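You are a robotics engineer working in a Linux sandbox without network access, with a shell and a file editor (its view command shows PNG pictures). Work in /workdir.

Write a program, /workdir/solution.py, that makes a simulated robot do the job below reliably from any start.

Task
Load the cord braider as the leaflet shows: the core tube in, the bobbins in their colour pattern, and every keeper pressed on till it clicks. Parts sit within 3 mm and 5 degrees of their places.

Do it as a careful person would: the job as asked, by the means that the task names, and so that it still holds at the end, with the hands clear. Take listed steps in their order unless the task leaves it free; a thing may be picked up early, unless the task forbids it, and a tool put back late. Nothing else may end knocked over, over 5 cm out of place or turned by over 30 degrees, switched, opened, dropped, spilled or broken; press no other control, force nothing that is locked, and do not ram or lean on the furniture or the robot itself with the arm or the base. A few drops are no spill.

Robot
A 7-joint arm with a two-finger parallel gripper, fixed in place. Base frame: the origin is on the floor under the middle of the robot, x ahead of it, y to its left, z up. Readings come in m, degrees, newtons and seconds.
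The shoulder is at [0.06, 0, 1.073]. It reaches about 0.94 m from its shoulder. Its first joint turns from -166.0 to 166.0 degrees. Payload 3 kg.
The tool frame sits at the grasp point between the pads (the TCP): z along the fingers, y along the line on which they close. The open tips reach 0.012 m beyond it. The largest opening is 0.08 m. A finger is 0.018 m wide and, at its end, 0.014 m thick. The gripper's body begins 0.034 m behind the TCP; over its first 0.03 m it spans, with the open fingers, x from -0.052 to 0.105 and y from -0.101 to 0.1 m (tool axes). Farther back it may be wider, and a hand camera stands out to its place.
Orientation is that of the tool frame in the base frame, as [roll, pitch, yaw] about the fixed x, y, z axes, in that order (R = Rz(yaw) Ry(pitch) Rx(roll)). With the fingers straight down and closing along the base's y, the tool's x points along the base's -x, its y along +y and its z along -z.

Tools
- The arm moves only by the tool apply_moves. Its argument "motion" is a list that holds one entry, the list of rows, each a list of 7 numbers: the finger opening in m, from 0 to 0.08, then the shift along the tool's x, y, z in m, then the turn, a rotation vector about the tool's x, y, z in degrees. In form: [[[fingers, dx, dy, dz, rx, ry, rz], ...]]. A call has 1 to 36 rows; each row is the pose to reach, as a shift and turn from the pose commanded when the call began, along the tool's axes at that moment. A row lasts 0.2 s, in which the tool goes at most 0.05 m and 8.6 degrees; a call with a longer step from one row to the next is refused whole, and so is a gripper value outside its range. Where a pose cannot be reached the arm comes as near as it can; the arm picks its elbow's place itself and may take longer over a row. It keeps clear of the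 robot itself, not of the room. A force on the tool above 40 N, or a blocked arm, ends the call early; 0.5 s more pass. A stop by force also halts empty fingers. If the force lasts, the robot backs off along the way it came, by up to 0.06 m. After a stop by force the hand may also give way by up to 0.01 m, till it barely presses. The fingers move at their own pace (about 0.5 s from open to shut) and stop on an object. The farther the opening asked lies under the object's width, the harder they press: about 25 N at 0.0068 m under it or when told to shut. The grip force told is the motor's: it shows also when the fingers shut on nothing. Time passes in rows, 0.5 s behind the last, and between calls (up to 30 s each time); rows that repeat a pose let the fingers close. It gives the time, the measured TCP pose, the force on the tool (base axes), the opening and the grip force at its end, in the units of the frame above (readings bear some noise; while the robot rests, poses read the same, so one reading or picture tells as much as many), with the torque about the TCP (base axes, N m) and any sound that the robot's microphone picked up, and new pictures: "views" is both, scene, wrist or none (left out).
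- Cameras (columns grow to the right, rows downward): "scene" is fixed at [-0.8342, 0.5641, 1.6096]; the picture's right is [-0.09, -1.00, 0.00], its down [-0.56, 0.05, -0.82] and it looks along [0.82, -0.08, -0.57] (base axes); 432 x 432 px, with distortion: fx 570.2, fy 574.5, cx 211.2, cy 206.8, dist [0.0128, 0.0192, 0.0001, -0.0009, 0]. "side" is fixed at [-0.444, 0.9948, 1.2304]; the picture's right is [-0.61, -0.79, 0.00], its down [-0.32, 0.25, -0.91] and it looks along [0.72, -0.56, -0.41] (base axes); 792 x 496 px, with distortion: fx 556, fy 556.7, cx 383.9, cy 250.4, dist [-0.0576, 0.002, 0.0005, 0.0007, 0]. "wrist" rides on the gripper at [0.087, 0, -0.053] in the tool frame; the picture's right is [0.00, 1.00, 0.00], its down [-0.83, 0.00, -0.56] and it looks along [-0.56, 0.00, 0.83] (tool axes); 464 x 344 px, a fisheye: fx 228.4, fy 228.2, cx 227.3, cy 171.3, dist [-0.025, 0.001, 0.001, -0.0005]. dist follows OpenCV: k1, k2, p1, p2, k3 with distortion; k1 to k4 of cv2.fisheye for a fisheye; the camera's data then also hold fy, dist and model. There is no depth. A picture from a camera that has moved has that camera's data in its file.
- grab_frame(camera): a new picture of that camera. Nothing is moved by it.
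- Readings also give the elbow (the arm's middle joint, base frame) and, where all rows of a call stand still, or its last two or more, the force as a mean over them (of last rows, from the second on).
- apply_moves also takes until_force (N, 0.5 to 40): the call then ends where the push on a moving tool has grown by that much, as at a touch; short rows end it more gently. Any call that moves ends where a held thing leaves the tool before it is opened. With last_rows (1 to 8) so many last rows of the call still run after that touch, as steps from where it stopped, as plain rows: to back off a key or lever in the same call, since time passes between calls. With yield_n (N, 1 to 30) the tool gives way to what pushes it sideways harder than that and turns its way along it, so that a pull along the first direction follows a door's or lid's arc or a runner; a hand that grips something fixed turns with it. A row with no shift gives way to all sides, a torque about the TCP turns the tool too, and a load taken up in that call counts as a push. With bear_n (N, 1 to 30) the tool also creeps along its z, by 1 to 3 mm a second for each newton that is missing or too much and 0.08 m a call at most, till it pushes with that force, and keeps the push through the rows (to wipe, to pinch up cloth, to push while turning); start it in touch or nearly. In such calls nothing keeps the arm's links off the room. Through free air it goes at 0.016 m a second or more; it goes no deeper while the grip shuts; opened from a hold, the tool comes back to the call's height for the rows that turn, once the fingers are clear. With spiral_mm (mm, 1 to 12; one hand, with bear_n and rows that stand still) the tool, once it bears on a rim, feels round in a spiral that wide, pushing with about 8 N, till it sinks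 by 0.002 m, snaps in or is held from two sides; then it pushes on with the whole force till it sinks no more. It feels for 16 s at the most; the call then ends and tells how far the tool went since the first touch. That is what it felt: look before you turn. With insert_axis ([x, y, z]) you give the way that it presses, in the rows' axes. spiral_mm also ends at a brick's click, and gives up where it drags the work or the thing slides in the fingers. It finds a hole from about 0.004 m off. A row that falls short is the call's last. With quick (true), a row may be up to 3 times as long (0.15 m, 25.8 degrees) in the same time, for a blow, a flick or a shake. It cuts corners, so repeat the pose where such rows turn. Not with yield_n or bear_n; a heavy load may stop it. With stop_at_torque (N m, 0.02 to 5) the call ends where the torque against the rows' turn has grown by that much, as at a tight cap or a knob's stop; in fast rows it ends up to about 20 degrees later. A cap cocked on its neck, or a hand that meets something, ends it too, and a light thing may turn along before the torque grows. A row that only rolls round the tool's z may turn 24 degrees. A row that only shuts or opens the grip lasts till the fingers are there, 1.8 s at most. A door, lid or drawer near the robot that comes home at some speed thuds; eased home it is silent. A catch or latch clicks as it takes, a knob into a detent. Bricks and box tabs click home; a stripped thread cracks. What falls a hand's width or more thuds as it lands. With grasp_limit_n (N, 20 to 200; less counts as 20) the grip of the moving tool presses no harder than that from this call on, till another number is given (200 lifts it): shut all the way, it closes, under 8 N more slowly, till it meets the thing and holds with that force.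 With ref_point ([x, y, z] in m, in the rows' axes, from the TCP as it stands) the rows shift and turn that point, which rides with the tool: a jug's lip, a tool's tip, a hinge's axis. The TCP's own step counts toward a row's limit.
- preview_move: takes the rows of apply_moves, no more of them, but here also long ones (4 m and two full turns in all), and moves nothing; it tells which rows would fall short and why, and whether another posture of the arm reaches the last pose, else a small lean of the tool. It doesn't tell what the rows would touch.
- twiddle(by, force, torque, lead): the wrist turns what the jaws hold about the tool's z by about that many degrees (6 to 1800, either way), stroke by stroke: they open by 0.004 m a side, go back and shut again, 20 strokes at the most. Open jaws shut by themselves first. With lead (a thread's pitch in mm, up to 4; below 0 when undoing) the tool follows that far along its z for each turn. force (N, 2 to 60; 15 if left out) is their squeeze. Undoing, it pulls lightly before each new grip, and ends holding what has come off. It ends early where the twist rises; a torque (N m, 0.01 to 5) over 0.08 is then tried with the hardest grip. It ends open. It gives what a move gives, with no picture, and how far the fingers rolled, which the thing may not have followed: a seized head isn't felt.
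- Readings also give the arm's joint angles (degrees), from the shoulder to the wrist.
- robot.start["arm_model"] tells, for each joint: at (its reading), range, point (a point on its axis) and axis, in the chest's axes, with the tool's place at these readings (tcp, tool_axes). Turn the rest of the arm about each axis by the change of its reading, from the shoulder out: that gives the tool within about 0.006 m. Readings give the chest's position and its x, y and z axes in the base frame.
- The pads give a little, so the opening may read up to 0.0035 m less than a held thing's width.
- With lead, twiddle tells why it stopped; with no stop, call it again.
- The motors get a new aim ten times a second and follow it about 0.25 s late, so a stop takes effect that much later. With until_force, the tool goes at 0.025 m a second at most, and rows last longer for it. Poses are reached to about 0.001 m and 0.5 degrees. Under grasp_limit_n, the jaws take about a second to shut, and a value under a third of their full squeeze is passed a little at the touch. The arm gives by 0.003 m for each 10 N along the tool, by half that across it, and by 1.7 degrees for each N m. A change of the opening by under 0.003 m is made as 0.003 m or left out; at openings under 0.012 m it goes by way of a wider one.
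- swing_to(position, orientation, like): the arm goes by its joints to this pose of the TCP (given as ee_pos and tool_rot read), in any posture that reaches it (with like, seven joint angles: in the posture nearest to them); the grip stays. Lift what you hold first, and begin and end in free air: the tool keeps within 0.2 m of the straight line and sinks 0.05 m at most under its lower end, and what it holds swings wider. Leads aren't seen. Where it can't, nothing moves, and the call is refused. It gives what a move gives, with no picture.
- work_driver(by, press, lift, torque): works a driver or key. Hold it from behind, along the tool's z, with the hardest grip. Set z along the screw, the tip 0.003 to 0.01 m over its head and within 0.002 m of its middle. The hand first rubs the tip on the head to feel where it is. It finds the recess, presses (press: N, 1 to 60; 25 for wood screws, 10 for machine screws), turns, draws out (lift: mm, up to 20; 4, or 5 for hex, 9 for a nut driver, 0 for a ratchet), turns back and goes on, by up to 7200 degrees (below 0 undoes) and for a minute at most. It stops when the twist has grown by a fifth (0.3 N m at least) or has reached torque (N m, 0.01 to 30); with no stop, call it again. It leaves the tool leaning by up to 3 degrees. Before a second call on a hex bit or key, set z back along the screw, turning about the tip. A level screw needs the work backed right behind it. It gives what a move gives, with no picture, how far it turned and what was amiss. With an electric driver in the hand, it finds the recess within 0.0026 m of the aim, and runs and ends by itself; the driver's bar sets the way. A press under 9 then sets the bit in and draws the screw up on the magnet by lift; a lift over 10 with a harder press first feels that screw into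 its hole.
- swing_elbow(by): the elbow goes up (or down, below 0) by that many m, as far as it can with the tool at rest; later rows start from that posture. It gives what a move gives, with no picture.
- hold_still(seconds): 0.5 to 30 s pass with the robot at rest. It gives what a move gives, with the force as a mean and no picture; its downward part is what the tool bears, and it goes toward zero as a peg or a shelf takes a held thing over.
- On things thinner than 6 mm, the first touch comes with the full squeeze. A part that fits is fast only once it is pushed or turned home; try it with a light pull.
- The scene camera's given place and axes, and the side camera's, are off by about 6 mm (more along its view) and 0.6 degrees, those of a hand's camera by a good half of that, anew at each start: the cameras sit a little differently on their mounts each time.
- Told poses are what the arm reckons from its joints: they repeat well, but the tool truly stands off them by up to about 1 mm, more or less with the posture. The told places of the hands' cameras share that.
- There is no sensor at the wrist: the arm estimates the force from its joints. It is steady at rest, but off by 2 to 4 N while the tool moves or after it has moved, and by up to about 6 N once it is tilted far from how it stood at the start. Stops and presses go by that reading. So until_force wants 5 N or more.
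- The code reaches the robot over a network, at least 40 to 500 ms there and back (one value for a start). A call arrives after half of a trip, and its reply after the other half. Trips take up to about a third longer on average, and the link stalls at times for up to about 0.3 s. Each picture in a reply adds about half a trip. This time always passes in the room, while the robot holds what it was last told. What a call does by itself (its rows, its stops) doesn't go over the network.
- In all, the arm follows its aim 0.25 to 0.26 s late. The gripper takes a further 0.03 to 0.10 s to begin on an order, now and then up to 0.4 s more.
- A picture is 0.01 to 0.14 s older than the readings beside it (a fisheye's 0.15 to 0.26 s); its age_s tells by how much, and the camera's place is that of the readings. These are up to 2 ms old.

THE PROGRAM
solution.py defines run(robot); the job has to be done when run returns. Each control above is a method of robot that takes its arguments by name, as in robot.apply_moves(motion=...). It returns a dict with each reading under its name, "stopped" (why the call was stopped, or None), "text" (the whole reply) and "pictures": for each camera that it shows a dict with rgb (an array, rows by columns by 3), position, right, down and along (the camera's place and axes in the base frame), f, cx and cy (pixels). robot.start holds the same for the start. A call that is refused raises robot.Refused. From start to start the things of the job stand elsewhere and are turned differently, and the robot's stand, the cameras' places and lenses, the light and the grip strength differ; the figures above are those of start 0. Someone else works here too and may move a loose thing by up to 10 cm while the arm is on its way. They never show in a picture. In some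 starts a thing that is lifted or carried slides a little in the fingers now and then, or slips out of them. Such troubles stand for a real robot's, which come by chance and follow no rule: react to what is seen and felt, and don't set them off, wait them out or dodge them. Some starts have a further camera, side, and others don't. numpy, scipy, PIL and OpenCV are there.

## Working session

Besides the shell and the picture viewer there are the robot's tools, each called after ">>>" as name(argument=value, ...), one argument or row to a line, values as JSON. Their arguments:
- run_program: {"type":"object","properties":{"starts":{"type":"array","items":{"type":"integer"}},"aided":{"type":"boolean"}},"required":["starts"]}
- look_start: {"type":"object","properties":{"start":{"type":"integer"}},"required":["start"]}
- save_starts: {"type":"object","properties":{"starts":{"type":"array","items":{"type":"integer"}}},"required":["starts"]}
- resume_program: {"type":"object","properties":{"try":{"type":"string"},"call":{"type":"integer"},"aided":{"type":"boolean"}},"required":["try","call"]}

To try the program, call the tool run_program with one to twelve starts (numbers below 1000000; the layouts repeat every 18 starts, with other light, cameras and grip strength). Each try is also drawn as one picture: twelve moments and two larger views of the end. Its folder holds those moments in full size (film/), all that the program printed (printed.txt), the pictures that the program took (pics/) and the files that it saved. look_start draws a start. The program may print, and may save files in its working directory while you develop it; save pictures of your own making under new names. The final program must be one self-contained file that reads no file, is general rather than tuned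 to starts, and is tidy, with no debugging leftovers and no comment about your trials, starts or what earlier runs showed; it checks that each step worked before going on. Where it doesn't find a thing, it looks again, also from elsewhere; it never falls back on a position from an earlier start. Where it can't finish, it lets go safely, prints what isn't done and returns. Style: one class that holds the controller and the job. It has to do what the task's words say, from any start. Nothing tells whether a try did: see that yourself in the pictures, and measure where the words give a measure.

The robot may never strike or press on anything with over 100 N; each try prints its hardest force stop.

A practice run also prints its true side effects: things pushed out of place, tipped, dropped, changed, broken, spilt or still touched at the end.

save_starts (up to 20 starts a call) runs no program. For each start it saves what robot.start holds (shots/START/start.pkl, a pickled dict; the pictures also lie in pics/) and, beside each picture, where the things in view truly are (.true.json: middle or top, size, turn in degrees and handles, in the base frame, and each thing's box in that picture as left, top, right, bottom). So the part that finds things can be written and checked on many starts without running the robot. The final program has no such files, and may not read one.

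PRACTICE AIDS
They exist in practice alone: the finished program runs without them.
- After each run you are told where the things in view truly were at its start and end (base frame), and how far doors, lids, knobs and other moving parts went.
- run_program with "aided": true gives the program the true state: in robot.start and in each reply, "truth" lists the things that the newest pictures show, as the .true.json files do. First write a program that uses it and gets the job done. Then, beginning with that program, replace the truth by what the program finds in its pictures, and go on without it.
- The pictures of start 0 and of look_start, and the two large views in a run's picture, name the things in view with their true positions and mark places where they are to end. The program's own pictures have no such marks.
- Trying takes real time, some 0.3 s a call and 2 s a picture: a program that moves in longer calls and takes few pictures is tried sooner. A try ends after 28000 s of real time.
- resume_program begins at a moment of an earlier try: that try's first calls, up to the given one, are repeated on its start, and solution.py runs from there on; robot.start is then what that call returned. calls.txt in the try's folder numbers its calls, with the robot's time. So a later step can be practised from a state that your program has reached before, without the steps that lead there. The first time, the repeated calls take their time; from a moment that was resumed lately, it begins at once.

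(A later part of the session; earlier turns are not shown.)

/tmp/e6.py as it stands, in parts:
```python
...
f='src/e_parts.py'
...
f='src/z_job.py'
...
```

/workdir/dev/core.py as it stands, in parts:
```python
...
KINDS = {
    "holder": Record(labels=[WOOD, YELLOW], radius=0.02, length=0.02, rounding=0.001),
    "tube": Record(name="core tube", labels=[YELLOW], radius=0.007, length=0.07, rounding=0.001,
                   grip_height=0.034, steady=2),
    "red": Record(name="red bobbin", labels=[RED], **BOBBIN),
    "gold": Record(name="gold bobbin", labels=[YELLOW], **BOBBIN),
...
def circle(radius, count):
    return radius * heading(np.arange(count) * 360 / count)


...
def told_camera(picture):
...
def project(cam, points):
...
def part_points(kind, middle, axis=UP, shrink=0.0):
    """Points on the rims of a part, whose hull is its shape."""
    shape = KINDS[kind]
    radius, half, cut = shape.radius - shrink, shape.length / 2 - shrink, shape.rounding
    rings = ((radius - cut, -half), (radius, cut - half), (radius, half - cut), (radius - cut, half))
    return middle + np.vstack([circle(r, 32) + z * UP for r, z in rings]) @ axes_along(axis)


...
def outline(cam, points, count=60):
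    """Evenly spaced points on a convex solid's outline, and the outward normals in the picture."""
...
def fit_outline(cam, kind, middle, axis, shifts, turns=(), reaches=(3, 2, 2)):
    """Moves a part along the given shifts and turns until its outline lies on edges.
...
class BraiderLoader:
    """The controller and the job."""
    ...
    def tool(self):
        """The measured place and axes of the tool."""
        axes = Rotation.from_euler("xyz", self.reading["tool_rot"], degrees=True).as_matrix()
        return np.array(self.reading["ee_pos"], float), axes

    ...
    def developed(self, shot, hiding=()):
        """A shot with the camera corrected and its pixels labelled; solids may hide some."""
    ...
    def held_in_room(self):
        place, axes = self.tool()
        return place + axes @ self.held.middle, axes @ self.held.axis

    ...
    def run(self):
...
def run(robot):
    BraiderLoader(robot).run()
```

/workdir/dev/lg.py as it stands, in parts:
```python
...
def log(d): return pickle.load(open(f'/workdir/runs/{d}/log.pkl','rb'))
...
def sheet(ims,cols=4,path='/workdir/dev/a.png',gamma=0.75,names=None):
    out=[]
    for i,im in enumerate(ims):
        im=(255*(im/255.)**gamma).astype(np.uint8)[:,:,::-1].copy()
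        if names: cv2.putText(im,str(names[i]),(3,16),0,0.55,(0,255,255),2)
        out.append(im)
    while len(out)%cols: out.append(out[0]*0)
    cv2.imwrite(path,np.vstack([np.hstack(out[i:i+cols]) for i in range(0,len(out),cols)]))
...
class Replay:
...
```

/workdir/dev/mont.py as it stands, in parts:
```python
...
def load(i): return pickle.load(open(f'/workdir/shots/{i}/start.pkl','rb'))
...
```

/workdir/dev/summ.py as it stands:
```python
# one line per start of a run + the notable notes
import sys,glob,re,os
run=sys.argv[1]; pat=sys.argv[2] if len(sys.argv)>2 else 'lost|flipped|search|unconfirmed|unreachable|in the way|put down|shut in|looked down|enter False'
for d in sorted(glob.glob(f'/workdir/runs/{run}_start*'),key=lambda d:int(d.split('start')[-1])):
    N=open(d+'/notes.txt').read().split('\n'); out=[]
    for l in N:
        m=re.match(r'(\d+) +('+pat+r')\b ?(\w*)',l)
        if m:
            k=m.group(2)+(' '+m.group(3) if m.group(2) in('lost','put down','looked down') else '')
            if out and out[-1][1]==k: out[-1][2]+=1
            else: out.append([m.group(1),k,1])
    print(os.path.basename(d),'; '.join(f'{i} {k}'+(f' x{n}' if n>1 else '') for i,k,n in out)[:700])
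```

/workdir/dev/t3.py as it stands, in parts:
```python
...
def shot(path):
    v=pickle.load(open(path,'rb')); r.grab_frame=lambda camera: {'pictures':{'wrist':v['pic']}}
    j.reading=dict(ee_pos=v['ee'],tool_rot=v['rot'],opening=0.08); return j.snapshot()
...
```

>>> run_program(
  starts=[47,48,49,50,51,52],
  aided=true,
)

```text
start 47: the program ran to its end; ended at 734 s after 501 calls; force stops 0; side effects: none; picture: runs/019_start47/film.png
truly, at the start (base frame, m): red bobbin middle [0.265, 0.419, 0.766], turned -99.0 degrees; gold bobbin middle [0.269, 0.533, 0.766], turned 129.0 degrees; red bobbin middle [0.213, 0.458, 0.766], turned -128.0 degrees; white bobbin middle [0.292, 0.33, 0.766], turned 110.0 degrees; red bobbin middle [0.137, 0.726, 0.766], turned -29.0 degrees; red bobbin middle [0.389, 0.766, 0.766], turned -56.0 degrees; gold bobbin middle [0.418, 0.595, 0.766], turned 0.0 degrees; red bobbin middle [0.305, 0.678, 0.766], turned -82.0 degrees; brass core tube middle [0.744, 0.228, 0.775], turned -45.0 degrees; bobbin keeper middle [0.576, 0.203, 0.748], turned -162.0 degrees; bobbin keeper middle [0.674, 0.174, 0.748], turned 86.0 degrees; bobbin keeper middle [0.751, 0.315, 0.748], turned -52.0 degrees; bobbin keeper middle [0.341, 0.288, 0.748], turned -12.0 degrees; bobbin keeper middle [0.456, 0.221, 0.748], turned -169.0 degrees; bobbin keeper middle [0.469, 0.153, 0.748], turned -125.0 degrees; bobbin keeper middle [0.625, 0.491, 0.748], turned -126.0 degrees
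truly, at the end (base frame, m): red bobbin middle [0.519, 0.477, 0.822], turned -77.0 degrees; gold bobbin middle [0.443, 0.338, 0.822], turned 104.0 degrees; red bobbin middle [0.519, 0.325, 0.822], turned -161.0 degrees; white bobbin middle [0.507, 0.401, 0.822], turned 95.0 degrees; red bobbin middle [0.381, 0.402, 0.822], turned -61.0 degrees; red bobbin middle [0.368, 0.325, 0.822], turned -13.0 degrees; gold bobbin middle [0.368, 0.477, 0.822], turned 0.0 degrees; red bobbin middle [0.444, 0.463, 0.822], turned -99.0 degrees; brass core tube middle [0.443, 0.401, 0.793], turned -47.0 degrees; bobbin keeper middle [0.38, 0.401, 0.858], turned -132.0 degrees; bobbin keeper middle [0.519, 0.325, 0.858], turned 105.0 degrees; bobbin keeper middle [0.443, 0.338, 0.858], turned -37.0 degrees; bobbin keeper middle [0.506, 0.401, 0.858], turned 14.0 degrees; bobbin keeper middle [0.368, 0.477, 0.858], turned -141.0 degrees; bobbin keeper middle [0.368, 0.325, 0.858], turned -99.0 degrees; bobbin keeper middle [0.519, 0.477, 0.858], turned -122.0 degrees
The braider is loaded.
cpu 60.0 calls 502

start 48: the program ran to its end; ended at 807 s after 476 calls; force stops 0; side effects: none; picture: runs/019_start48/film.png
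truly, at the start (base frame, m): red bobbin middle [0.169, 0.687, 0.766], turned -46.0 degrees; gold bobbin middle [0.078, 0.665, 0.766], turned 120.0 degrees; red bobbin middle [0.137, 0.599, 0.766], turned -23.0 degrees; white bobbin middle [0.301, 0.721, 0.766], turned 97.0 degrees; red bobbin middle [0.396, 0.802, 0.766], turned 14.0 degrees; red bobbin middle [0.098, 0.738, 0.766], turned -27.0 degrees; gold bobbin middle [0.384, 0.696, 0.766], turned 35.0 degrees; red bobbin middle [0.249, 0.843, 0.766], turned 31.0 degrees; brass core tube middle [0.708, 0.334, 0.775], turned -45.0 degrees; bobbin keeper middle [0.348, 0.337, 0.748], turned 36.0 degrees; bobbin keeper middle [0.284, 0.406, 0.748], turned -39.0 degrees; bobbin keeper middle [0.744, 0.389, 0.748], turned -11.0 degrees; bobbin keeper middle [0.576, 0.564, 0.748], turned 172.0 degrees; bobbin keeper middle [0.774, 0.297, 0.748], turned -71.0 degrees; bobbin keeper middle [0.647, 0.358, 0.748], turned -63.0 degrees; bobbin keeper middle [0.639, 0.56, 0.748], turned -3.0 degrees
truly, at the end (base frame, m): red bobbin middle [0.408, 0.57, 0.822], turned -42.0 degrees; gold bobbin middle [0.408, 0.444, 0.822], turned 84.0 degrees; red bobbin middle [0.484, 0.583, 0.822], turned -51.0 degrees; white bobbin middle [0.47, 0.507, 0.822], turned 77.0 degrees; red bobbin middle [0.484, 0.431, 0.822], turned 74.0 degrees; red bobbin middle [0.345, 0.507, 0.822], turned -53.0 degrees; gold bobbin middle [0.332, 0.583, 0.822], turned 34.0 degrees; red bobbin middle [0.333, 0.431, 0.822], turned 91.0 degrees; brass core tube middle [0.408, 0.507, 0.793], turned -52.0 degrees; bobbin keeper middle [0.408, 0.57, 0.858], turned 44.0 degrees; bobbin keeper middle [0.332, 0.583, 0.858], turned 30.0 degrees; bobbin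 keeper middle [0.345, 0.507, 0.858], turned 19.0 degrees; bobbin keeper middle [0.483, 0.583, 0.858], turned 179.0 degrees; bobbin keeper middle [0.408, 0.444, 0.858], turned -42.0 degrees; bobbin keeper middle [0.332, 0.431, 0.858], turned -50.0 degrees; bobbin keeper middle [0.471, 0.507, 0.858], turned 10.0 degrees
The braider is loaded.
cpu 30.2 calls 477

start 49: the program ran to its end; ended at 665 s after 450 calls; force stops 0; side effects: none; picture: runs/019_start49/film.png
truly, at the start (base frame, m): red bobbin middle [0.079, 0.641, 0.766], turned 47.0 degrees; gold bobbin middle [0.325, 0.694, 0.766], turned 157.0 degrees; red bobbin middle [0.097, 0.48, 0.766], turned -73.0 degrees; white bobbin middle [0.256, 0.658, 0.766], turned -95.0 degrees; red bobbin middle [0.129, 0.561, 0.766], turned -75.0 degrees; red bobbin middle [0.031, 0.591, 0.766], turned -164.0 degrees; gold bobbin middle [0.143, 0.806, 0.766], turned -160.0 degrees; red bobbin middle [0.19, 0.629, 0.766], turned -128.0 degrees; brass core tube middle [0.602, 0.299, 0.775], turned -45.0 degrees; bobbin keeper middle [0.503, 0.211, 0.748], turned -128.0 degrees; bobbin keeper middle [0.412, 0.26, 0.748], turned -11.0 degrees; bobbin keeper middle [0.299, 0.293, 0.748], turned -30.0 degrees; bobbin keeper middle [0.129, 0.428, 0.748], turned -60.0 degrees; bobbin keeper middle [0.503, 0.285, 0.748], turned 65.0 degrees; bobbin keeper middle [0.6, 0.226, 0.748], turned 172.0 degrees; bobbin keeper middle [0.48, 0.42, 0.748], turned 72.0 degrees
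truly, at the end (base frame, m): red bobbin middle [0.226, 0.396, 0.822], turned 27.0 degrees; gold bobbin middle [0.227, 0.548, 0.822], turned 160.0 degrees; red bobbin middle [0.24, 0.472, 0.822], turned -90.0 degrees; white bobbin middle [0.365, 0.471, 0.822], turned -117.0 degrees; red bobbin middle [0.302, 0.535, 0.822], turned -82.0 degrees; red bobbin middle [0.377, 0.396, 0.822], turned 171.0 degrees; gold bobbin middle [0.302, 0.409, 0.822], turned -180.0 degrees; red bobbin middle [0.378, 0.548, 0.822], turned -146.0 degrees; brass core tube middle [0.302, 0.472, 0.793], turned -2.0 degrees; bobbin keeper middle [0.377, 0.396, 0.858], turned -102.0 degrees; bobbin keeper middle [0.226, 0.396, 0.858], turned 19.0 degrees; bobbin keeper middle [0.302, 0.535, 0.858], turned -15.0 degrees; bobbin keeper middle [0.377, 0.547, 0.858], turned -78.0 degrees; bobbin keeper middle [0.302, 0.409, 0.858], turned 92.0 degrees; bobbin keeper middle [0.365, 0.472, 0.858], turned -154.0 degrees; bobbin keeper middle [0.226, 0.547, 0.858], turned 100.0 degrees
The braider is loaded.
cpu 22.5 calls 451

start 50: the program ran to its end; ended at 697 s after 491 calls; force stops 0; side effects: none; picture: runs/019_start50/film.png
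truly, at the start (base frame, m): red bobbin middle [0.723, -0.106, 0.766], turned 70.0 degrees; gold bobbin middle [0.669, -0.216, 0.766], turned -49.0 degrees; red bobbin middle [0.459, -0.063, 0.766], turned 141.0 degrees; white bobbin middle [0.568, 0.018, 0.766], turned -100.0 degrees; red bobbin middle [0.698, 0.197, 0.766], turned 141.0 degrees; red bobbin middle [0.803, -0.136, 0.766], turned -113.0 degrees; gold bobbin middle [0.839, -0.007, 0.766], turned 115.0 degrees; red bobbin middle [0.69, -0.045, 0.766], turned -7.0 degrees; brass core tube middle [0.298, -0.532, 0.775], turned -135.0 degrees; bobbin keeper middle [0.478, -0.405, 0.748], turned 147.0 degrees; bobbin keeper middle [0.54, -0.449, 0.748], turned 175.0 degrees; bobbin keeper middle [0.289, -0.381, 0.748], turned -122.0 degrees; bobbin keeper middle [0.173, -0.325, 0.748], turned 12.0 degrees; bobbin keeper middle [0.368, -0.109, 0.748], turned 20.0 degrees; bobbin keeper middle [0.292, -0.203, 0.748], turned -79.0 degrees; bobbin keeper middle [0.198, -0.534, 0.748], turned 169.0 degrees
truly, at the end (base frame, m): red bobbin middle [0.534, -0.231, 0.822], turned 52.0 degrees; gold bobbin middle [0.547, -0.156, 0.822], turned -47.0 degrees; red bobbin middle [0.547, -0.307, 0.822], turned 141.0 degrees; white bobbin middle [0.472, -0.294, 0.822], turned -138.0 degrees; red bobbin middle [0.395, -0.307, 0.822], turned 97.0 degrees; red bobbin middle [0.397, -0.155, 0.822], turned -115.0 degrees; gold bobbin middle [0.409, -0.231, 0.822], turned 81.0 degrees; red bobbin middle [0.471, -0.169, 0.822], turned -25.0 degrees; brass core tube middle [0.472, -0.231, 0.793], turned -53.0 degrees; bobbin keeper middle [0.547, -0.307, 0.858], turned 159.0 degrees; bobbin keeper middle [0.472,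 -0.168, 0.858], turned -164.0 degrees; bobbin keeper middle [0.396, -0.156, 0.858], turned -88.0 degrees; bobbin keeper middle [0.409, -0.231, 0.858], turned 50.0 degrees; bobbin keeper middle [0.472, -0.294, 0.858], turned 94.0 degrees; bobbin keeper middle [0.547, -0.156, 0.858], turned -55.0 degrees; bobbin keeper middle [0.396, -0.307, 0.858], turned -158.0 degrees
The braider is loaded.
cpu 32.6 calls 492

start 51: the program ran to its end; ended at 754 s after 507 calls; force stops 0; side effects: none; picture: runs/019_start51/film.png
truly, at the start (base frame, m): red bobbin middle [0.194, 0.332, 0.766], turned 168.0 degrees; gold bobbin middle [0.395, 0.574, 0.766], turned 110.0 degrees; red bobbin middle [0.114, 0.547, 0.766], turned -126.0 degrees; white bobbin middle [0.23, 0.62, 0.766], turned 52.0 degrees; red bobbin middle [0.354, 0.481, 0.766], turned 83.0 degrees; red bobbin middle [0.004, 0.646, 0.766], turned 59.0 degrees; gold bobbin middle [-0.007, 0.515, 0.766], turned -164.0 degrees; red bobbin middle [0.573, 0.309, 0.766], turned -160.0 degrees; brass core tube middle [0.673, 0.157, 0.775], turned -45.0 degrees; bobbin keeper middle [0.533, 0.26, 0.748], turned -126.0 degrees; bobbin keeper middle [0.562, -0.035, 0.748], turned 141.0 degrees; bobbin keeper middle [0.53, 0.089, 0.748], turned 46.0 degrees; bobbin keeper middle [0.575, 0.042, 0.748], turned 13.0 degrees; bobbin keeper middle [0.48, 0.094, 0.748], turned 121.0 degrees; bobbin keeper middle [0.668, 0.289, 0.748], turned -91.0 degrees; bobbin keeper middle [0.472, 0.501, 0.748], turned 38.0 degrees
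truly, at the end (base frame, m): red bobbin middle [0.448, 0.406, 0.822], turned 166.0 degrees; gold bobbin middle [0.297, 0.406, 0.822], turned 110.0 degrees; red bobbin middle [0.31, 0.33, 0.822], turned -157.0 degrees; white bobbin middle [0.436, 0.331, 0.822], turned 19.0 degrees; red bobbin middle [0.449, 0.254, 0.822], turned 42.0 degrees; red bobbin middle [0.297, 0.254, 0.822], turned -9.0 degrees; gold bobbin middle [0.373, 0.267, 0.822], turned 132.0 degrees; red bobbin middle [0.373, 0.394, 0.822], turned -159.0 degrees; brass core tube middle [0.373, 0.331, 0.793], turned -37.0 degrees; bobbin keeper middle [0.448, 0.406, 0.858], turned -116.0 degrees; bobbin keeper middle [0.436, 0.33, 0.858], turned -173.0 degrees; bobbin keeper middle [0.297, 0.255, 0.858], turned 82.0 degrees; bobbin keeper middle [0.448, 0.255, 0.858], turned 42.0 degrees; bobbin keeper middle [0.31, 0.33, 0.858], turned 168.0 degrees; bobbin keeper middle [0.373, 0.267, 0.858], turned -69.0 degrees; bobbin keeper middle [0.297, 0.406, 0.858], turned 53.0 degrees
The braider is loaded.
cpu 39.0 calls 508

start 52: the program ran to its end; ended at 739 s after 509 calls; force stops 0; side effects: none; picture: runs/019_start52/film.png
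truly, at the start (base frame, m): red bobbin middle [0.599, 0.528, 0.766], turned 122.0 degrees; gold bobbin middle [0.518, 0.398, 0.766], turned -126.0 degrees; red bobbin middle [0.517, 0.591, 0.766], turned 156.0 degrees; white bobbin middle [0.766, 0.452, 0.766], turned -73.0 degrees; red bobbin middle [0.602, 0.659, 0.766], turned -150.0 degrees; red bobbin middle [0.736, 0.566, 0.766], turned -107.0 degrees; gold bobbin middle [0.725, 0.378, 0.766], turned 6.0 degrees; red bobbin middle [0.678, 0.464, 0.766], turned 141.0 degrees; brass core tube middle [0.737, -0.115, 0.775], turned -90.0 degrees; bobbin keeper middle [0.738, 0.017, 0.748], turned -78.0 degrees; bobbin keeper middle [0.553, -0.094, 0.748], turned -155.0 degrees; bobbin keeper middle [0.623, -0.156, 0.748], turned -12.0 degrees; bobbin keeper middle [0.808, -0.159, 0.748], turned -150.0 degrees; bobbin keeper middle [0.577, -0.009, 0.748], turned -45.0 degrees; bobbin keeper middle [0.681, 0.006, 0.748], turned -123.0 degrees; bobbin keeper middle [0.529, 0.089, 0.748], turned 56.0 degrees
truly, at the end (base frame, m): red bobbin middle [0.691, 0.265, 0.822], turned 114.0 degrees; gold bobbin middle [0.602, 0.176, 0.822], turned -148.0 degrees; red bobbin middle [0.603, 0.264, 0.822], turned 129.0 degrees; white bobbin middle [0.691, 0.175, 0.822], turned -81.0 degrees; red bobbin middle [0.54, 0.22, 0.822], turned -113.0 degrees; red bobbin middle [0.647, 0.114, 0.822], turned 145.0 degrees; gold bobbin middle [0.647, 0.327, 0.822], turned 4.0 degrees; red bobbin middle [0.753, 0.22, 0.822], turned 121.0 degrees; brass core tube middle [0.647, 0.22, 0.793], turned -20.0 degrees; bobbin keeper middle [0.647, 0.327, 0.858], turned -53.0 degrees; bobbin keeper middle [0.54, 0.22, 0.858], turned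 -122.0 degrees; bobbin keeper middle [0.602, 0.175, 0.858], turned 21.0 degrees; bobbin keeper middle [0.692, 0.175, 0.858], turned -125.0 degrees; bobbin keeper middle [0.602, 0.265, 0.858], turned -18.0 degrees; bobbin keeper middle [0.692, 0.265, 0.858], turned -111.0 degrees; bobbin keeper middle [0.754, 0.22, 0.858], turned 62.0 degrees
The braider is loaded.
cpu 26.7 calls 510
```

View /workdir/dev/a.png

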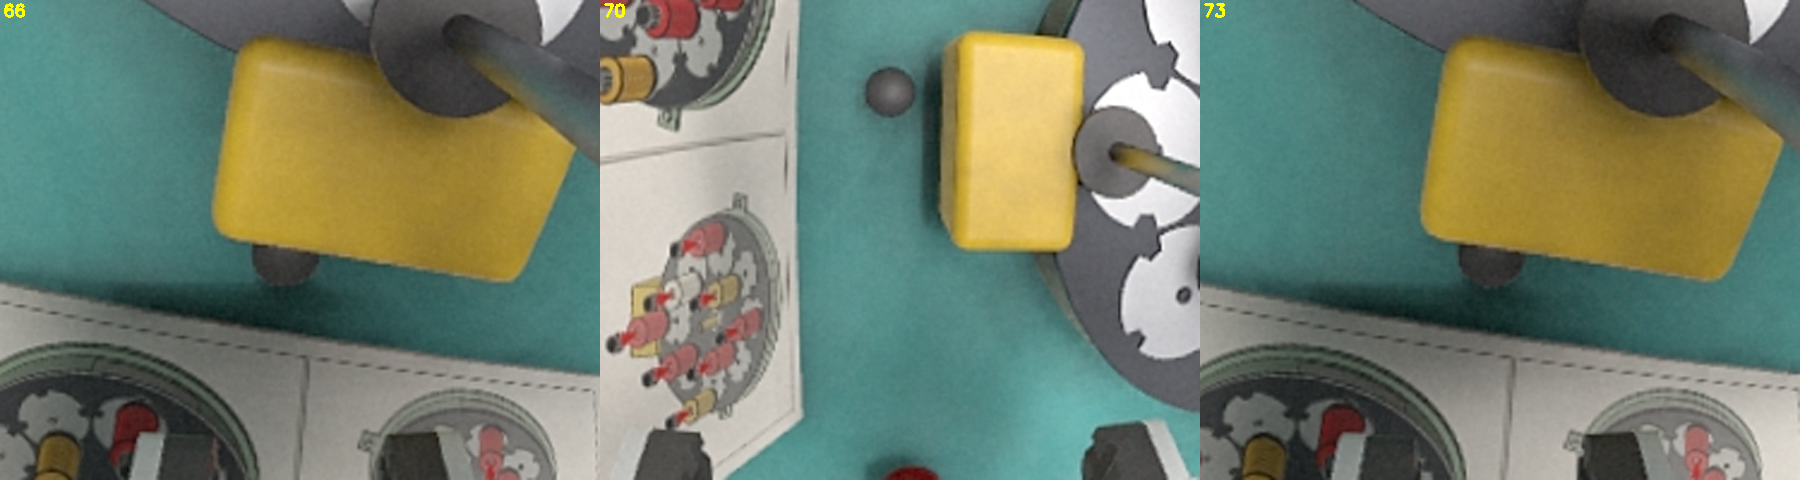

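```bash
cd /workdir/dev && python3 summ.py 019; python3 slides.py 019; cat > t23.py <<'EOF'
# collects the pictures of held parts with the job state of that moment
from lg import *
import importlib.util, sys, copy
from multiprocessing import Pool
def one(d):
    spec=importlib.util.spec_from_file_location('old',f'/workdir/runs/{d}/solution.py'); old=importlib.util.module_from_spec(spec); spec.loader.exec_module(old)
    out=[]; L=log(d); r=Replay(L)
    def note(self,*a):
        if a[0] in('hover','gripped'):
            o=L[r.i-1][2]; shot=old.told_camera(o['pictures']['wrist']); shot.place,shot.tool=self.tool(); shot.eye=shot.place+self.camera_offset@shot.axes; shot.opening=self.reading['opening']
            out.append(dict(d=d,i=r.i-1,when=a[0],shot=shot,held=copy.deepcopy(self.held),truth=o.get('truth'),job={k:copy.deepcopy(v) for k,v in vars(self).items() if k in('correction','white_balance','bench_chroma','centre','north','bench','mounted')}|{'reading':{k:v for k,v in self.reading.items() if k in('ee_pos','tool_rot','opening')}}))
    old.BraiderLoader.note=note
    try: old.BraiderLoader(r).run()
    except Done as e: print(d,'stopped',e)
    return out
if __name__=='__main__':
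    R=sum(Pool(2).map(one,sys.argv[1:]),[]); pickle.dump(R,open('held.pkl','wb')); print(len(R))
EOF
OMP_NUM_THREADS=1 python3 t23.py 019_start{47,48,49,50,51,52} && cat > t24.py <<'EOF'
from lg import *
import core as C
R=pickle.load(open('held.pkl','rb'))
def mk(r):
    j=object.__new__(C.BraiderLoader); vars(j).update(r['job']); j.held=r['held']; return j
if __name__=='__main__':
  ims=[];names=[]
  for d in('019_start47','019_start50'):
    H=[r for r in R if r['d']==d and r['when']=='hover']
    for r in [H[i] for i in (0,1,3,6,9,10,12,13,15,16)]:
        j=mk(r); cam=j.developed(r['shot']); im=cv2.resize(cam.rgb,None,fx=2,fy=2,interpolation=cv2.INTER_CUBIC)
        rim,_=C.outline(cam,C.part_points(j.held.kind,*j.held_in_room()))
        for p in C.project(cam,rim)[::2]: cv2.circle(im,tuple(np.round(p*2+.5).astype(int)),1,(0,255,0),-1)
        ims.append(im[340:680,300:610]); names.append(r['i'])
  sheet(ims,5,names=names)
EOF
python3 t24.py
```

```text
019_start47 46 shut in; 52 looked down keeper; 65 put down keeper; 131 looked down white; 155 looked down red; 241 unconfirmed
019_start48 46 shut in; 59 put down keeper; 83 unconfirmed
019_start49 
019_start50 49 shut in; 52 unreachable; 65 put down keeper; 68 flipped; 152 looked down red
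019_start51 94 lost gold; 95 search; 101 unconfirmed; 113 lost gold; 113 search; 157 looked down red x2
019_start52 371 lost keeper; 371 search; 477 unconfirmed
holds 102
The braider is loaded.
The braider is loaded.
The braider is loaded.
The braider is loaded.
The braider is loaded.
The braider is loaded.
211
```

View /workdir/dev/a.png

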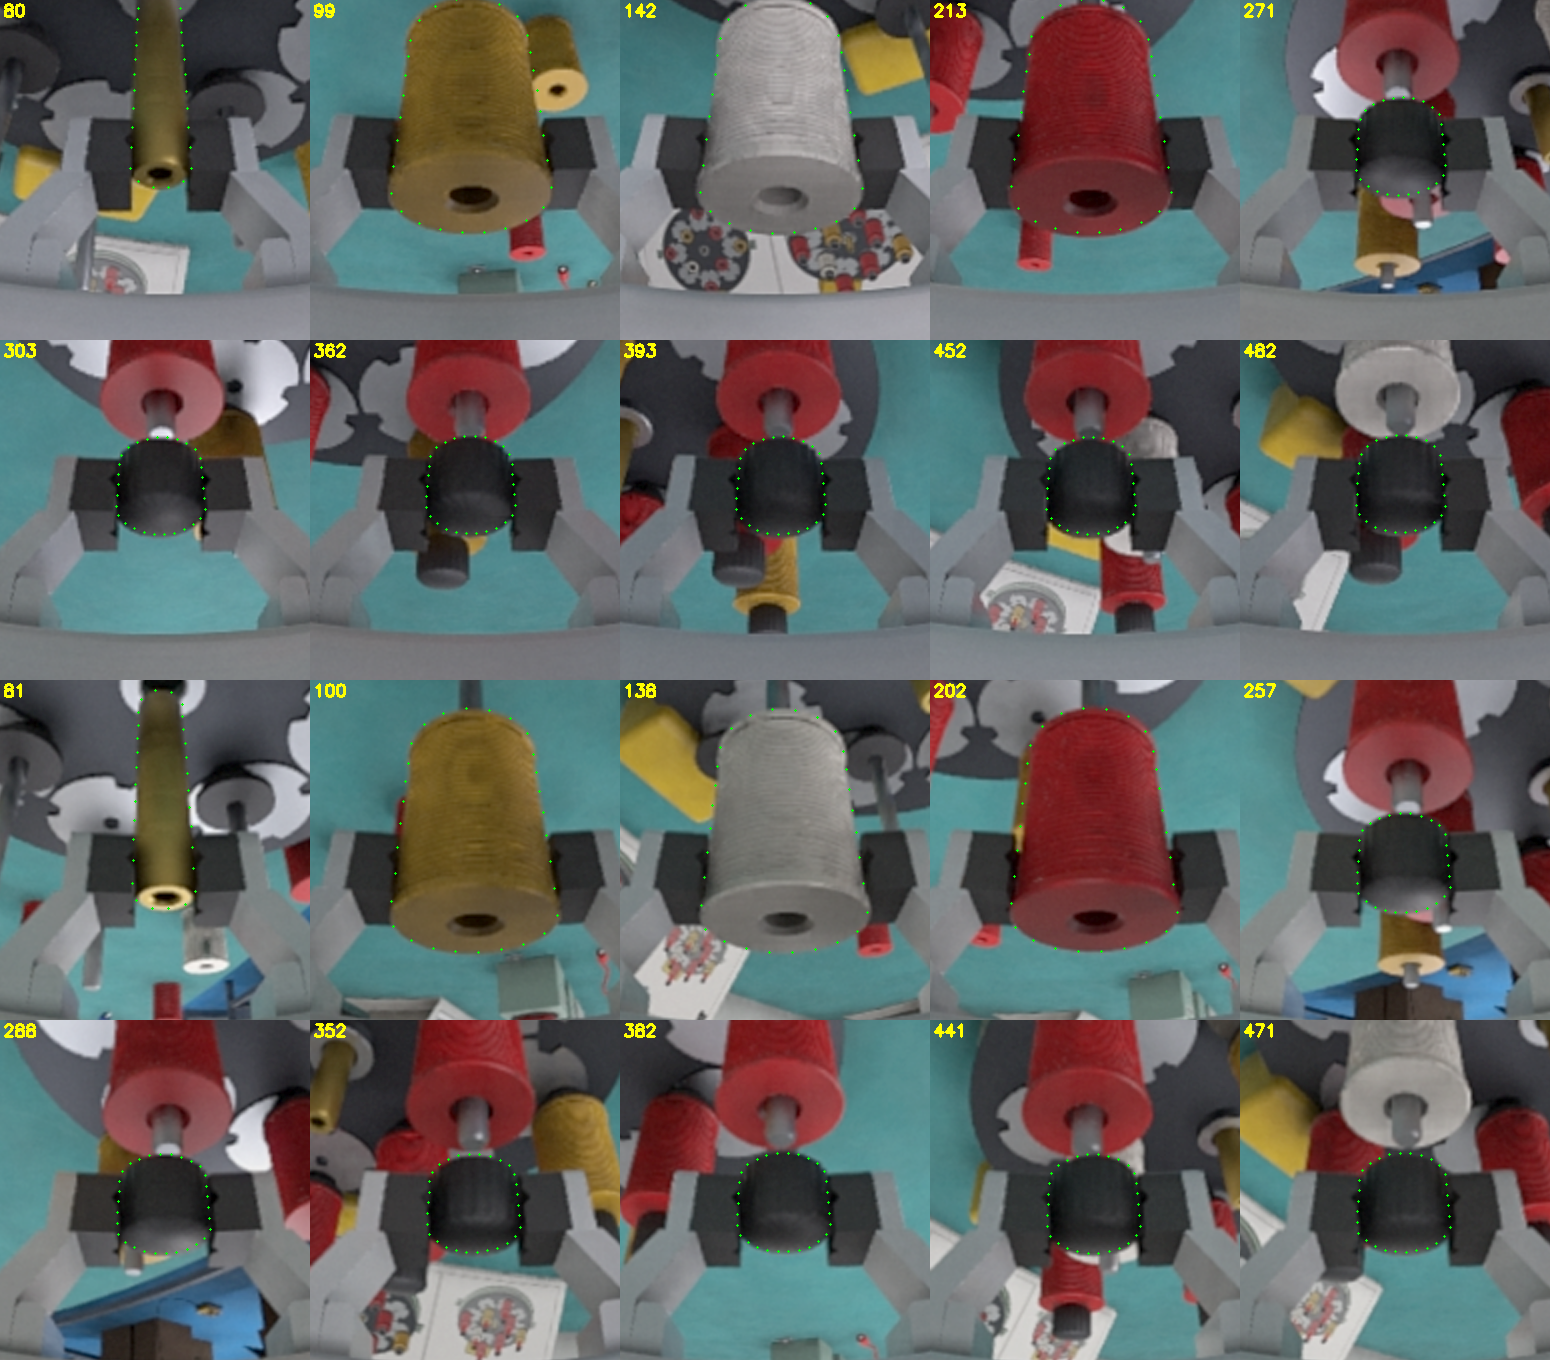

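```bash
cd /workdir/dev && cat > t25.py <<'EOF'
from t24 import *
import copy
def check(j,cam):
    middle,axis=j.held_in_room(); x,_,z=cam.tool.T
    fits=[C.fit_outline(cam,j.held.kind,middle+s*x,axis,0.0015*cam.tool.T,[3*cam.tool[:,1]]) for s in 0.002*np.array([0,1,-1,2,-2,3,-3,4,-4,5,-5,6,-6])]
    return fits,middle
rows={}
for r in R:
    if r['when']!='hover': continue
    j=mk(r); cam=j.developed(r['shot']); k=j.held.kind if j.held.kind in('tube','keeper','white') else 'bob'
    for dx in (0,3,-3,6,-6,9,-9):
        j.held=copy.deepcopy(r['held']); j.held.middle=j.held.middle-np.array([dx*1e-3,0,0])
        fits,m=check(j,cam)
        off=[np.linalg.norm(C.project(cam,f.middle)-C.project(cam,m)) for f in fits]
        near=max([f.merit for f,o in zip(fits,off) if o<2.5],default=0); far=max([f.merit for f,o in zip(fits,off) if o>=2.5],default=0)
        b=max(fits,key=lambda f:f.merit)
        rows.setdefault((k,dx),[]).append((near,far,off[0],fits[0].seen,*((b.middle-m)@cam.tool*1e3)))
for k,v in sorted(rows.items()):
    v=np.array(v); print(k,len(v),'near min/med/max %.2f %.2f %.2f'%(v[:,0].min(),np.median(v[:,0]),v[:,0].max()),'far-near min/med/max %.2f %.2f %.2f'%((v[:,1]-v[:,0]).min(),np.median(v[:,1]-v[:,0]),(v[:,1]-v[:,0]).max()),'off0 max %.1f'%v[:,2].max(),'seen %.2f'%v[:,3].min(),'best',v[:,4:].mean(0).round(1),v[:,4:].std(0).round(1))
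EOF
OMP_NUM_THREADS=1 python3 t25.py
```

```text
Traceback (most recent call last):
  File "/workdir/dev/t25.py", line 10, in <module>
    j=mk(r); cam=j.developed(r['shot']); k=j.held.kind if j.held.kind in('tube','keeper','white') else 'bob'
                                                          ^^^^^^^^^^^
AttributeError: 'NoneType' object has no attribute 'kind'
```

```bash
cd /workdir/dev && sed -i "s/if r\['when'\]!='hover': continue/if r['when']!='hover' or not r['held']: continue/" t25.py && OMP_NUM_THREADS=1 python3 t25.py
```

```text
('bob', -9) 42 near min/med/max 0.00 0.21 0.42 far-near min/med/max 0.41 0.66 0.93 off0 max 4.5 seen 0.52 best [-9.2  0.1 -0.3] [0.5 0.3 0.4]
('bob', -6) 42 near min/med/max 0.00 0.01 0.42 far-near min/med/max 0.41 0.82 0.93 off0 max 7.8 seen 0.57 best [-6.2  0.1 -0.3] [0.5 0.3 0.3]
('bob', -3) 42 near min/med/max 0.00 0.00 0.57 far-near min/med/max 0.21 0.79 0.93 off0 max 5.4 seen 0.57 best [-3.2  0.1 -0.3] [0.5 0.3 0.4]
('bob', 0) 42 near min/med/max 0.74 0.88 0.97 far-near min/med/max -0.63 -0.33 0.04 off0 max 3.0 seen 0.57 best [-0.2  0.1 -0.3] [0.5 0.3 0.3]
('bob', 3) 42 near min/med/max 0.37 0.67 0.95 far-near min/med/max -0.67 0.21 0.50 off0 max 3.4 seen 0.58 best [ 2.8  0.1 -0.3] [0.5 0.3 0.4]
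('bob', 6) 42 near min/med/max 0.00 0.29 0.60 far-near min/med/max 0.25 0.59 0.93 off0 max 5.2 seen 0.58 best [ 5.8  0.1 -0.3] [0.5 0.3 0.3]
('bob', 9) 42 near min/med/max 0.00 0.15 0.42 far-near min/med/max 0.38 0.71 0.96 off0 max 5.1 seen 0.57 best [ 8.8  0.1 -0.3] [0.5 0.3 0.4]
('keeper', -9) 48 near min/med/max 0.00 0.11 0.26 far-near min/med/max 0.51 0.76 0.97 off0 max 4.7 seen 0.45 best [-7.4  0.1 -1.5] [0.6 0.3 0.3]
('keeper', -6) 48 near min/med/max 0.00 0.14 0.25 far-near min/med/max 0.53 0.74 0.97 off0 max 4.1 seen 0.38 best [-4.5  0.2 -1.5] [0.5 0.3 0.3]
('keeper', -3) 48 near min/med/max 0.00 0.19 0.33 far-near min/med/max 0.35 0.69 0.96 off0 max 4.2 seen 0.37 best [-1.4  0.1 -1.5] [0.6 0.3 0.3]
('keeper', 0) 48 near min/med/max 0.63 0.88 0.98 far-near min/med/max -0.81 -0.50 -0.15 off0 max 1.9 seen 0.35 best [ 1.5  0.2 -1.5] [0.5 0.3 0.3]
('keeper', 3) 48 near min/med/max 0.00 0.47 0.98 far-near min/med/max -0.76 0.42 0.93 off0 max 3.0 seen 0.35 best [ 4.6  0.1 -1.5] [0.6 0.3 0.3]
('keeper', 6) 48 near min/med/max 0.00 0.00 0.36 far-near min/med/max 0.52 0.85 0.98 off0 max 4.8 seen 0.35 best [ 7.5  0.2 -1.5] [0.5 0.3 0.3]
('keeper', 9) 48 near min/med/max 0.00 0.00 0.36 far-near min/med/max 0.53 0.84 0.98 off0 max 5.2 seen 0.33 best [10.6  0.1 -1.5] [0.6 0.3 0.3]
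('tube', -9) 6 near min/med/max 0.33 0.57 0.68 far-near min/med/max 0.21 0.30 0.56 off0 max 2.8 seen 0.70 best [-10.5  -0.1   0.5] [0.7 0.2 0.5]
('tube', -6) 6 near min/med/max 0.50 0.61 0.77 far-near min/med/max 0.09 0.28 0.39 off0 max 2.1 seen 0.70 best [-7.4 -0.1  0.5] [0.7 0.2 0.5]
('tube', -3) 6 near min/med/max 0.00 0.60 0.80 far-near min/med/max 0.10 0.28 0.89 off0 max 4.3 seen 0.63 best [-4.5 -0.1  0.5] [0.7 0.2 0.5]
('tube', 0) 6 near min/med/max 0.86 0.89 0.91 far-near min/med/max -0.26 -0.13 -0.08 off0 max 1.2 seen 0.63 best [-1.4 -0.1  0.5] [0.7 0.2 0.5]
('tube', 3) 6 near min/med/max 0.61 0.76 0.89 far-near min/med/max -0.01 0.12 0.26 off0 max 2.9 seen 0.63 best [ 1.5 -0.1  0.5] [0.7 0.2 0.5]
('tube', 6) 6 near min/med/max 0.60 0.67 0.83 far-near min/med/max 0.08 0.21 0.26 off0 max 5.0 seen 0.57 best [ 4.6 -0.1  0.5] [0.7 0.2 0.5]
('tube', 9) 6 near min/med/max 0.43 0.62 0.69 far-near min/med/max 0.21 0.26 0.44 off0 max 4.3 seen 0.57 best [ 7.5 -0.1  0.5] [0.7 0.2 0.5]
('white', -9) 6 near min/med/max 0.00 0.26 0.32 far-near min/med/max 0.41 0.54 0.83 off0 max 3.2 seen 0.67 best [-8.9  0.1 -0.5] [0.7 0.3 0.3]
('white', -6) 6 near min/med/max 0.00 0.23 0.44 far-near min/med/max 0.37 0.58 0.78 off0 max 4.6 seen 0.65 best [-5.9  0.1 -0.5] [0.8 0.3 0.4]
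('white', -3) 6 near min/med/max 0.00 0.27 0.52 far-near min/med/max 0.25 0.48 0.83 off0 max 4.7 seen 0.60 best [-2.9  0.1 -0.5] [0.7 0.3 0.3]
('white', 0) 6 near min/med/max 0.76 0.79 0.86 far-near min/med/max -0.45 -0.21 -0.16 off0 max 1.8 seen 0.62 best [ 0.1  0.1 -0.5] [0.8 0.3 0.4]
('white', 3) 6 near min/med/max 0.55 0.63 0.83 far-near min/med/max -0.07 0.14 0.25 off0 max 3.0 seen 0.60 best [ 3.1  0.1 -0.5] [0.7 0.3 0.3]
('white', 6) 6 near min/med/max 0.11 0.29 0.51 far-near min/med/max 0.25 0.51 0.69 off0 max 5.2 seen 0.62 best [ 6.1  0.1 -0.5] [0.8 0.3 0.4]
('white', 9) 6 near min/med/max 0.00 0.12 0.32 far-near min/med/max 0.47 0.65 0.83 off0 max 3.4 seen 0.60 best [ 9.1  0.1 -0.5] [0.7 0.3 0.3]
```

```bash
cd /workdir/dev && cat > t25.py <<'EOF'
from t24 import *
import copy
from scipy.spatial.transform import Rotation
def check(j,cam):
    middle,axis=j.held_in_room(); x,y,z=cam.tool.T
    fit=max((C.fit_outline(cam,j.held.kind,middle+s*x,axis,[0.002*x,0.0005*y,0.0004*z],[4*y]) for s in np.arange(-0.012,0.013,0.002)),key=lambda f:f.merit)
    h=C.KINDS[j.held.kind].length/2
    return fit.merit,(fit.middle-middle)@x*1e3,(fit.middle-h*fit.axis-middle+h*axis)@x*1e3
rows={}
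for r in R:
    if r['when']!='hover' or not r['held']: continue
    j=mk(r); cam=j.developed(r['shot']); k=j.held.kind if j.held.kind in('tube','keeper') else 'bob'
    for dx,dz,th in ((0,0,0),(3,0,0),(-3,0,0),(9,0,0),(-9,0,0),(0,2.5,0),(0,0,5),(0,0,-5),(0,0,15)):
        j.held=copy.deepcopy(r['held']); T=Rotation.from_euler('y',-th,degrees=True).as_matrix()
        j.held.middle=T@j.held.middle-np.array([dx,0,dz])*1e-3; j.held.axis=T@j.held.axis
        rows.setdefault((k,dx,dz,th),[]).append(check(j,cam))
for k,v in sorted(rows.items()):
    v=np.array(v); print(k,len(v),'merit %.2f %.2f'%(v[:,0].min(),np.median(v[:,0])),'middle %.1f %.1f %.1f'%(v[:,1].min(),np.median(v[:,1]),v[:,1].max()),'foot %.1f %.1f %.1f'%(v[:,2].min(),np.median(v[:,2]),v[:,2].max()))
EOF
OMP_NUM_THREADS=1 python3 t25.py
```

```text
('bob', -9, 0, 0) 48 merit 0.71 0.87 middle -11.4 -9.3 -8.4 foot -10.2 -8.4 -7.1
('bob', -3, 0, 0) 48 merit 0.71 0.87 middle -5.4 -3.3 -2.4 foot -4.2 -2.4 -1.1
('bob', 0, 0, -5) 48 merit 0.73 0.87 middle -4.0 -2.2 -1.3 foot -4.5 -2.9 -1.5
('bob', 0, 0, 0) 48 merit 0.74 0.86 middle -2.3 -0.3 0.6 foot -1.2 0.6 1.9
('bob', 0, 0, 5) 48 merit 0.74 0.86 middle -2.3 1.5 2.7 foot -1.2 4.2 5.5
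('bob', 0, 0, 15) 48 merit 0.50 0.74 middle -4.5 6.1 7.7 foot -4.9 10.8 12.5
('bob', 0, 2.5, 0) 48 merit 0.54 0.73 middle -2.1 1.2 4.4 foot -1.7 1.1 3.9
('bob', 3, 0, 0) 48 merit 0.71 0.87 middle 0.6 2.7 3.6 foot 1.8 3.6 4.9
('bob', 9, 0, 0) 48 merit 0.71 0.87 middle 6.6 8.7 9.6 foot 7.8 9.6 10.9
('keeper', -9, 0, 0) 48 merit 0.63 0.84 middle -9.9 -8.9 -7.7 foot -10.8 -9.8 -8.9
('keeper', -3, 0, 0) 48 merit 0.63 0.84 middle -3.9 -2.9 -1.7 foot -4.8 -3.8 -2.9
('keeper', 0, 0, -5) 48 merit 0.56 0.80 middle -1.4 -0.5 0.7 foot -2.7 -1.9 -0.6
('keeper', 0, 0, 0) 48 merit 0.61 0.83 middle -0.8 0.1 1.1 foot -1.6 -0.8 0.0
('keeper', 0, 0, 5) 48 merit 0.63 0.86 middle 0.1 0.7 2.1 foot -0.4 0.2 1.2
('keeper', 0, 0, 15) 48 merit 0.64 0.87 middle 1.2 2.1 3.5 foot 1.2 2.1 3.1
('keeper', 0, 2.5, 0) 48 merit 0.70 0.89 middle 1.7 2.7 4.3 foot 1.6 2.8 4.1
('keeper', 3, 0, 0) 48 merit 0.63 0.84 middle 2.1 3.1 4.3 foot 1.2 2.2 3.1
('keeper', 9, 0, 0) 48 merit 0.63 0.84 middle 8.1 9.1 10.3 foot 7.2 8.2 9.1
('tube', -9, 0, 0) 6 merit 0.85 0.88 middle -10.6 -9.9 -9.7 foot -10.1 -9.5 -9.3
('tube', -3, 0, 0) 6 merit 0.85 0.88 middle -4.6 -3.9 -3.7 foot -4.1 -3.5 -3.3
('tube', 0, 0, -5) 6 merit 0.85 0.87 middle -6.9 -3.9 -3.3 foot -6.8 -6.4 -6.1
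('tube', 0, 0, 0) 6 merit 0.86 0.88 middle -1.5 -0.9 -0.6 foot -1.1 -0.4 -0.2
('tube', 0, 0, 5) 6 merit 0.82 0.84 middle 0.4 2.5 4.9 foot 0.8 5.1 5.6
('tube', 0, 0, 15) 6 merit 0.69 0.77 middle 6.1 8.7 10.0 foot 8.4 10.3 13.4
('tube', 0, 2.5, 0) 6 merit 0.72 0.81 middle -0.9 0.1 2.2 foot 0.5 1.0 1.4
('tube', 3, 0, 0) 6 merit 0.85 0.88 middle 1.4 2.1 2.3 foot 1.9 2.5 2.7
('tube', 9, 0, 0) 6 merit 0.85 0.88 middle 7.4 8.1 8.3 foot 7.9 8.5 8.7
```

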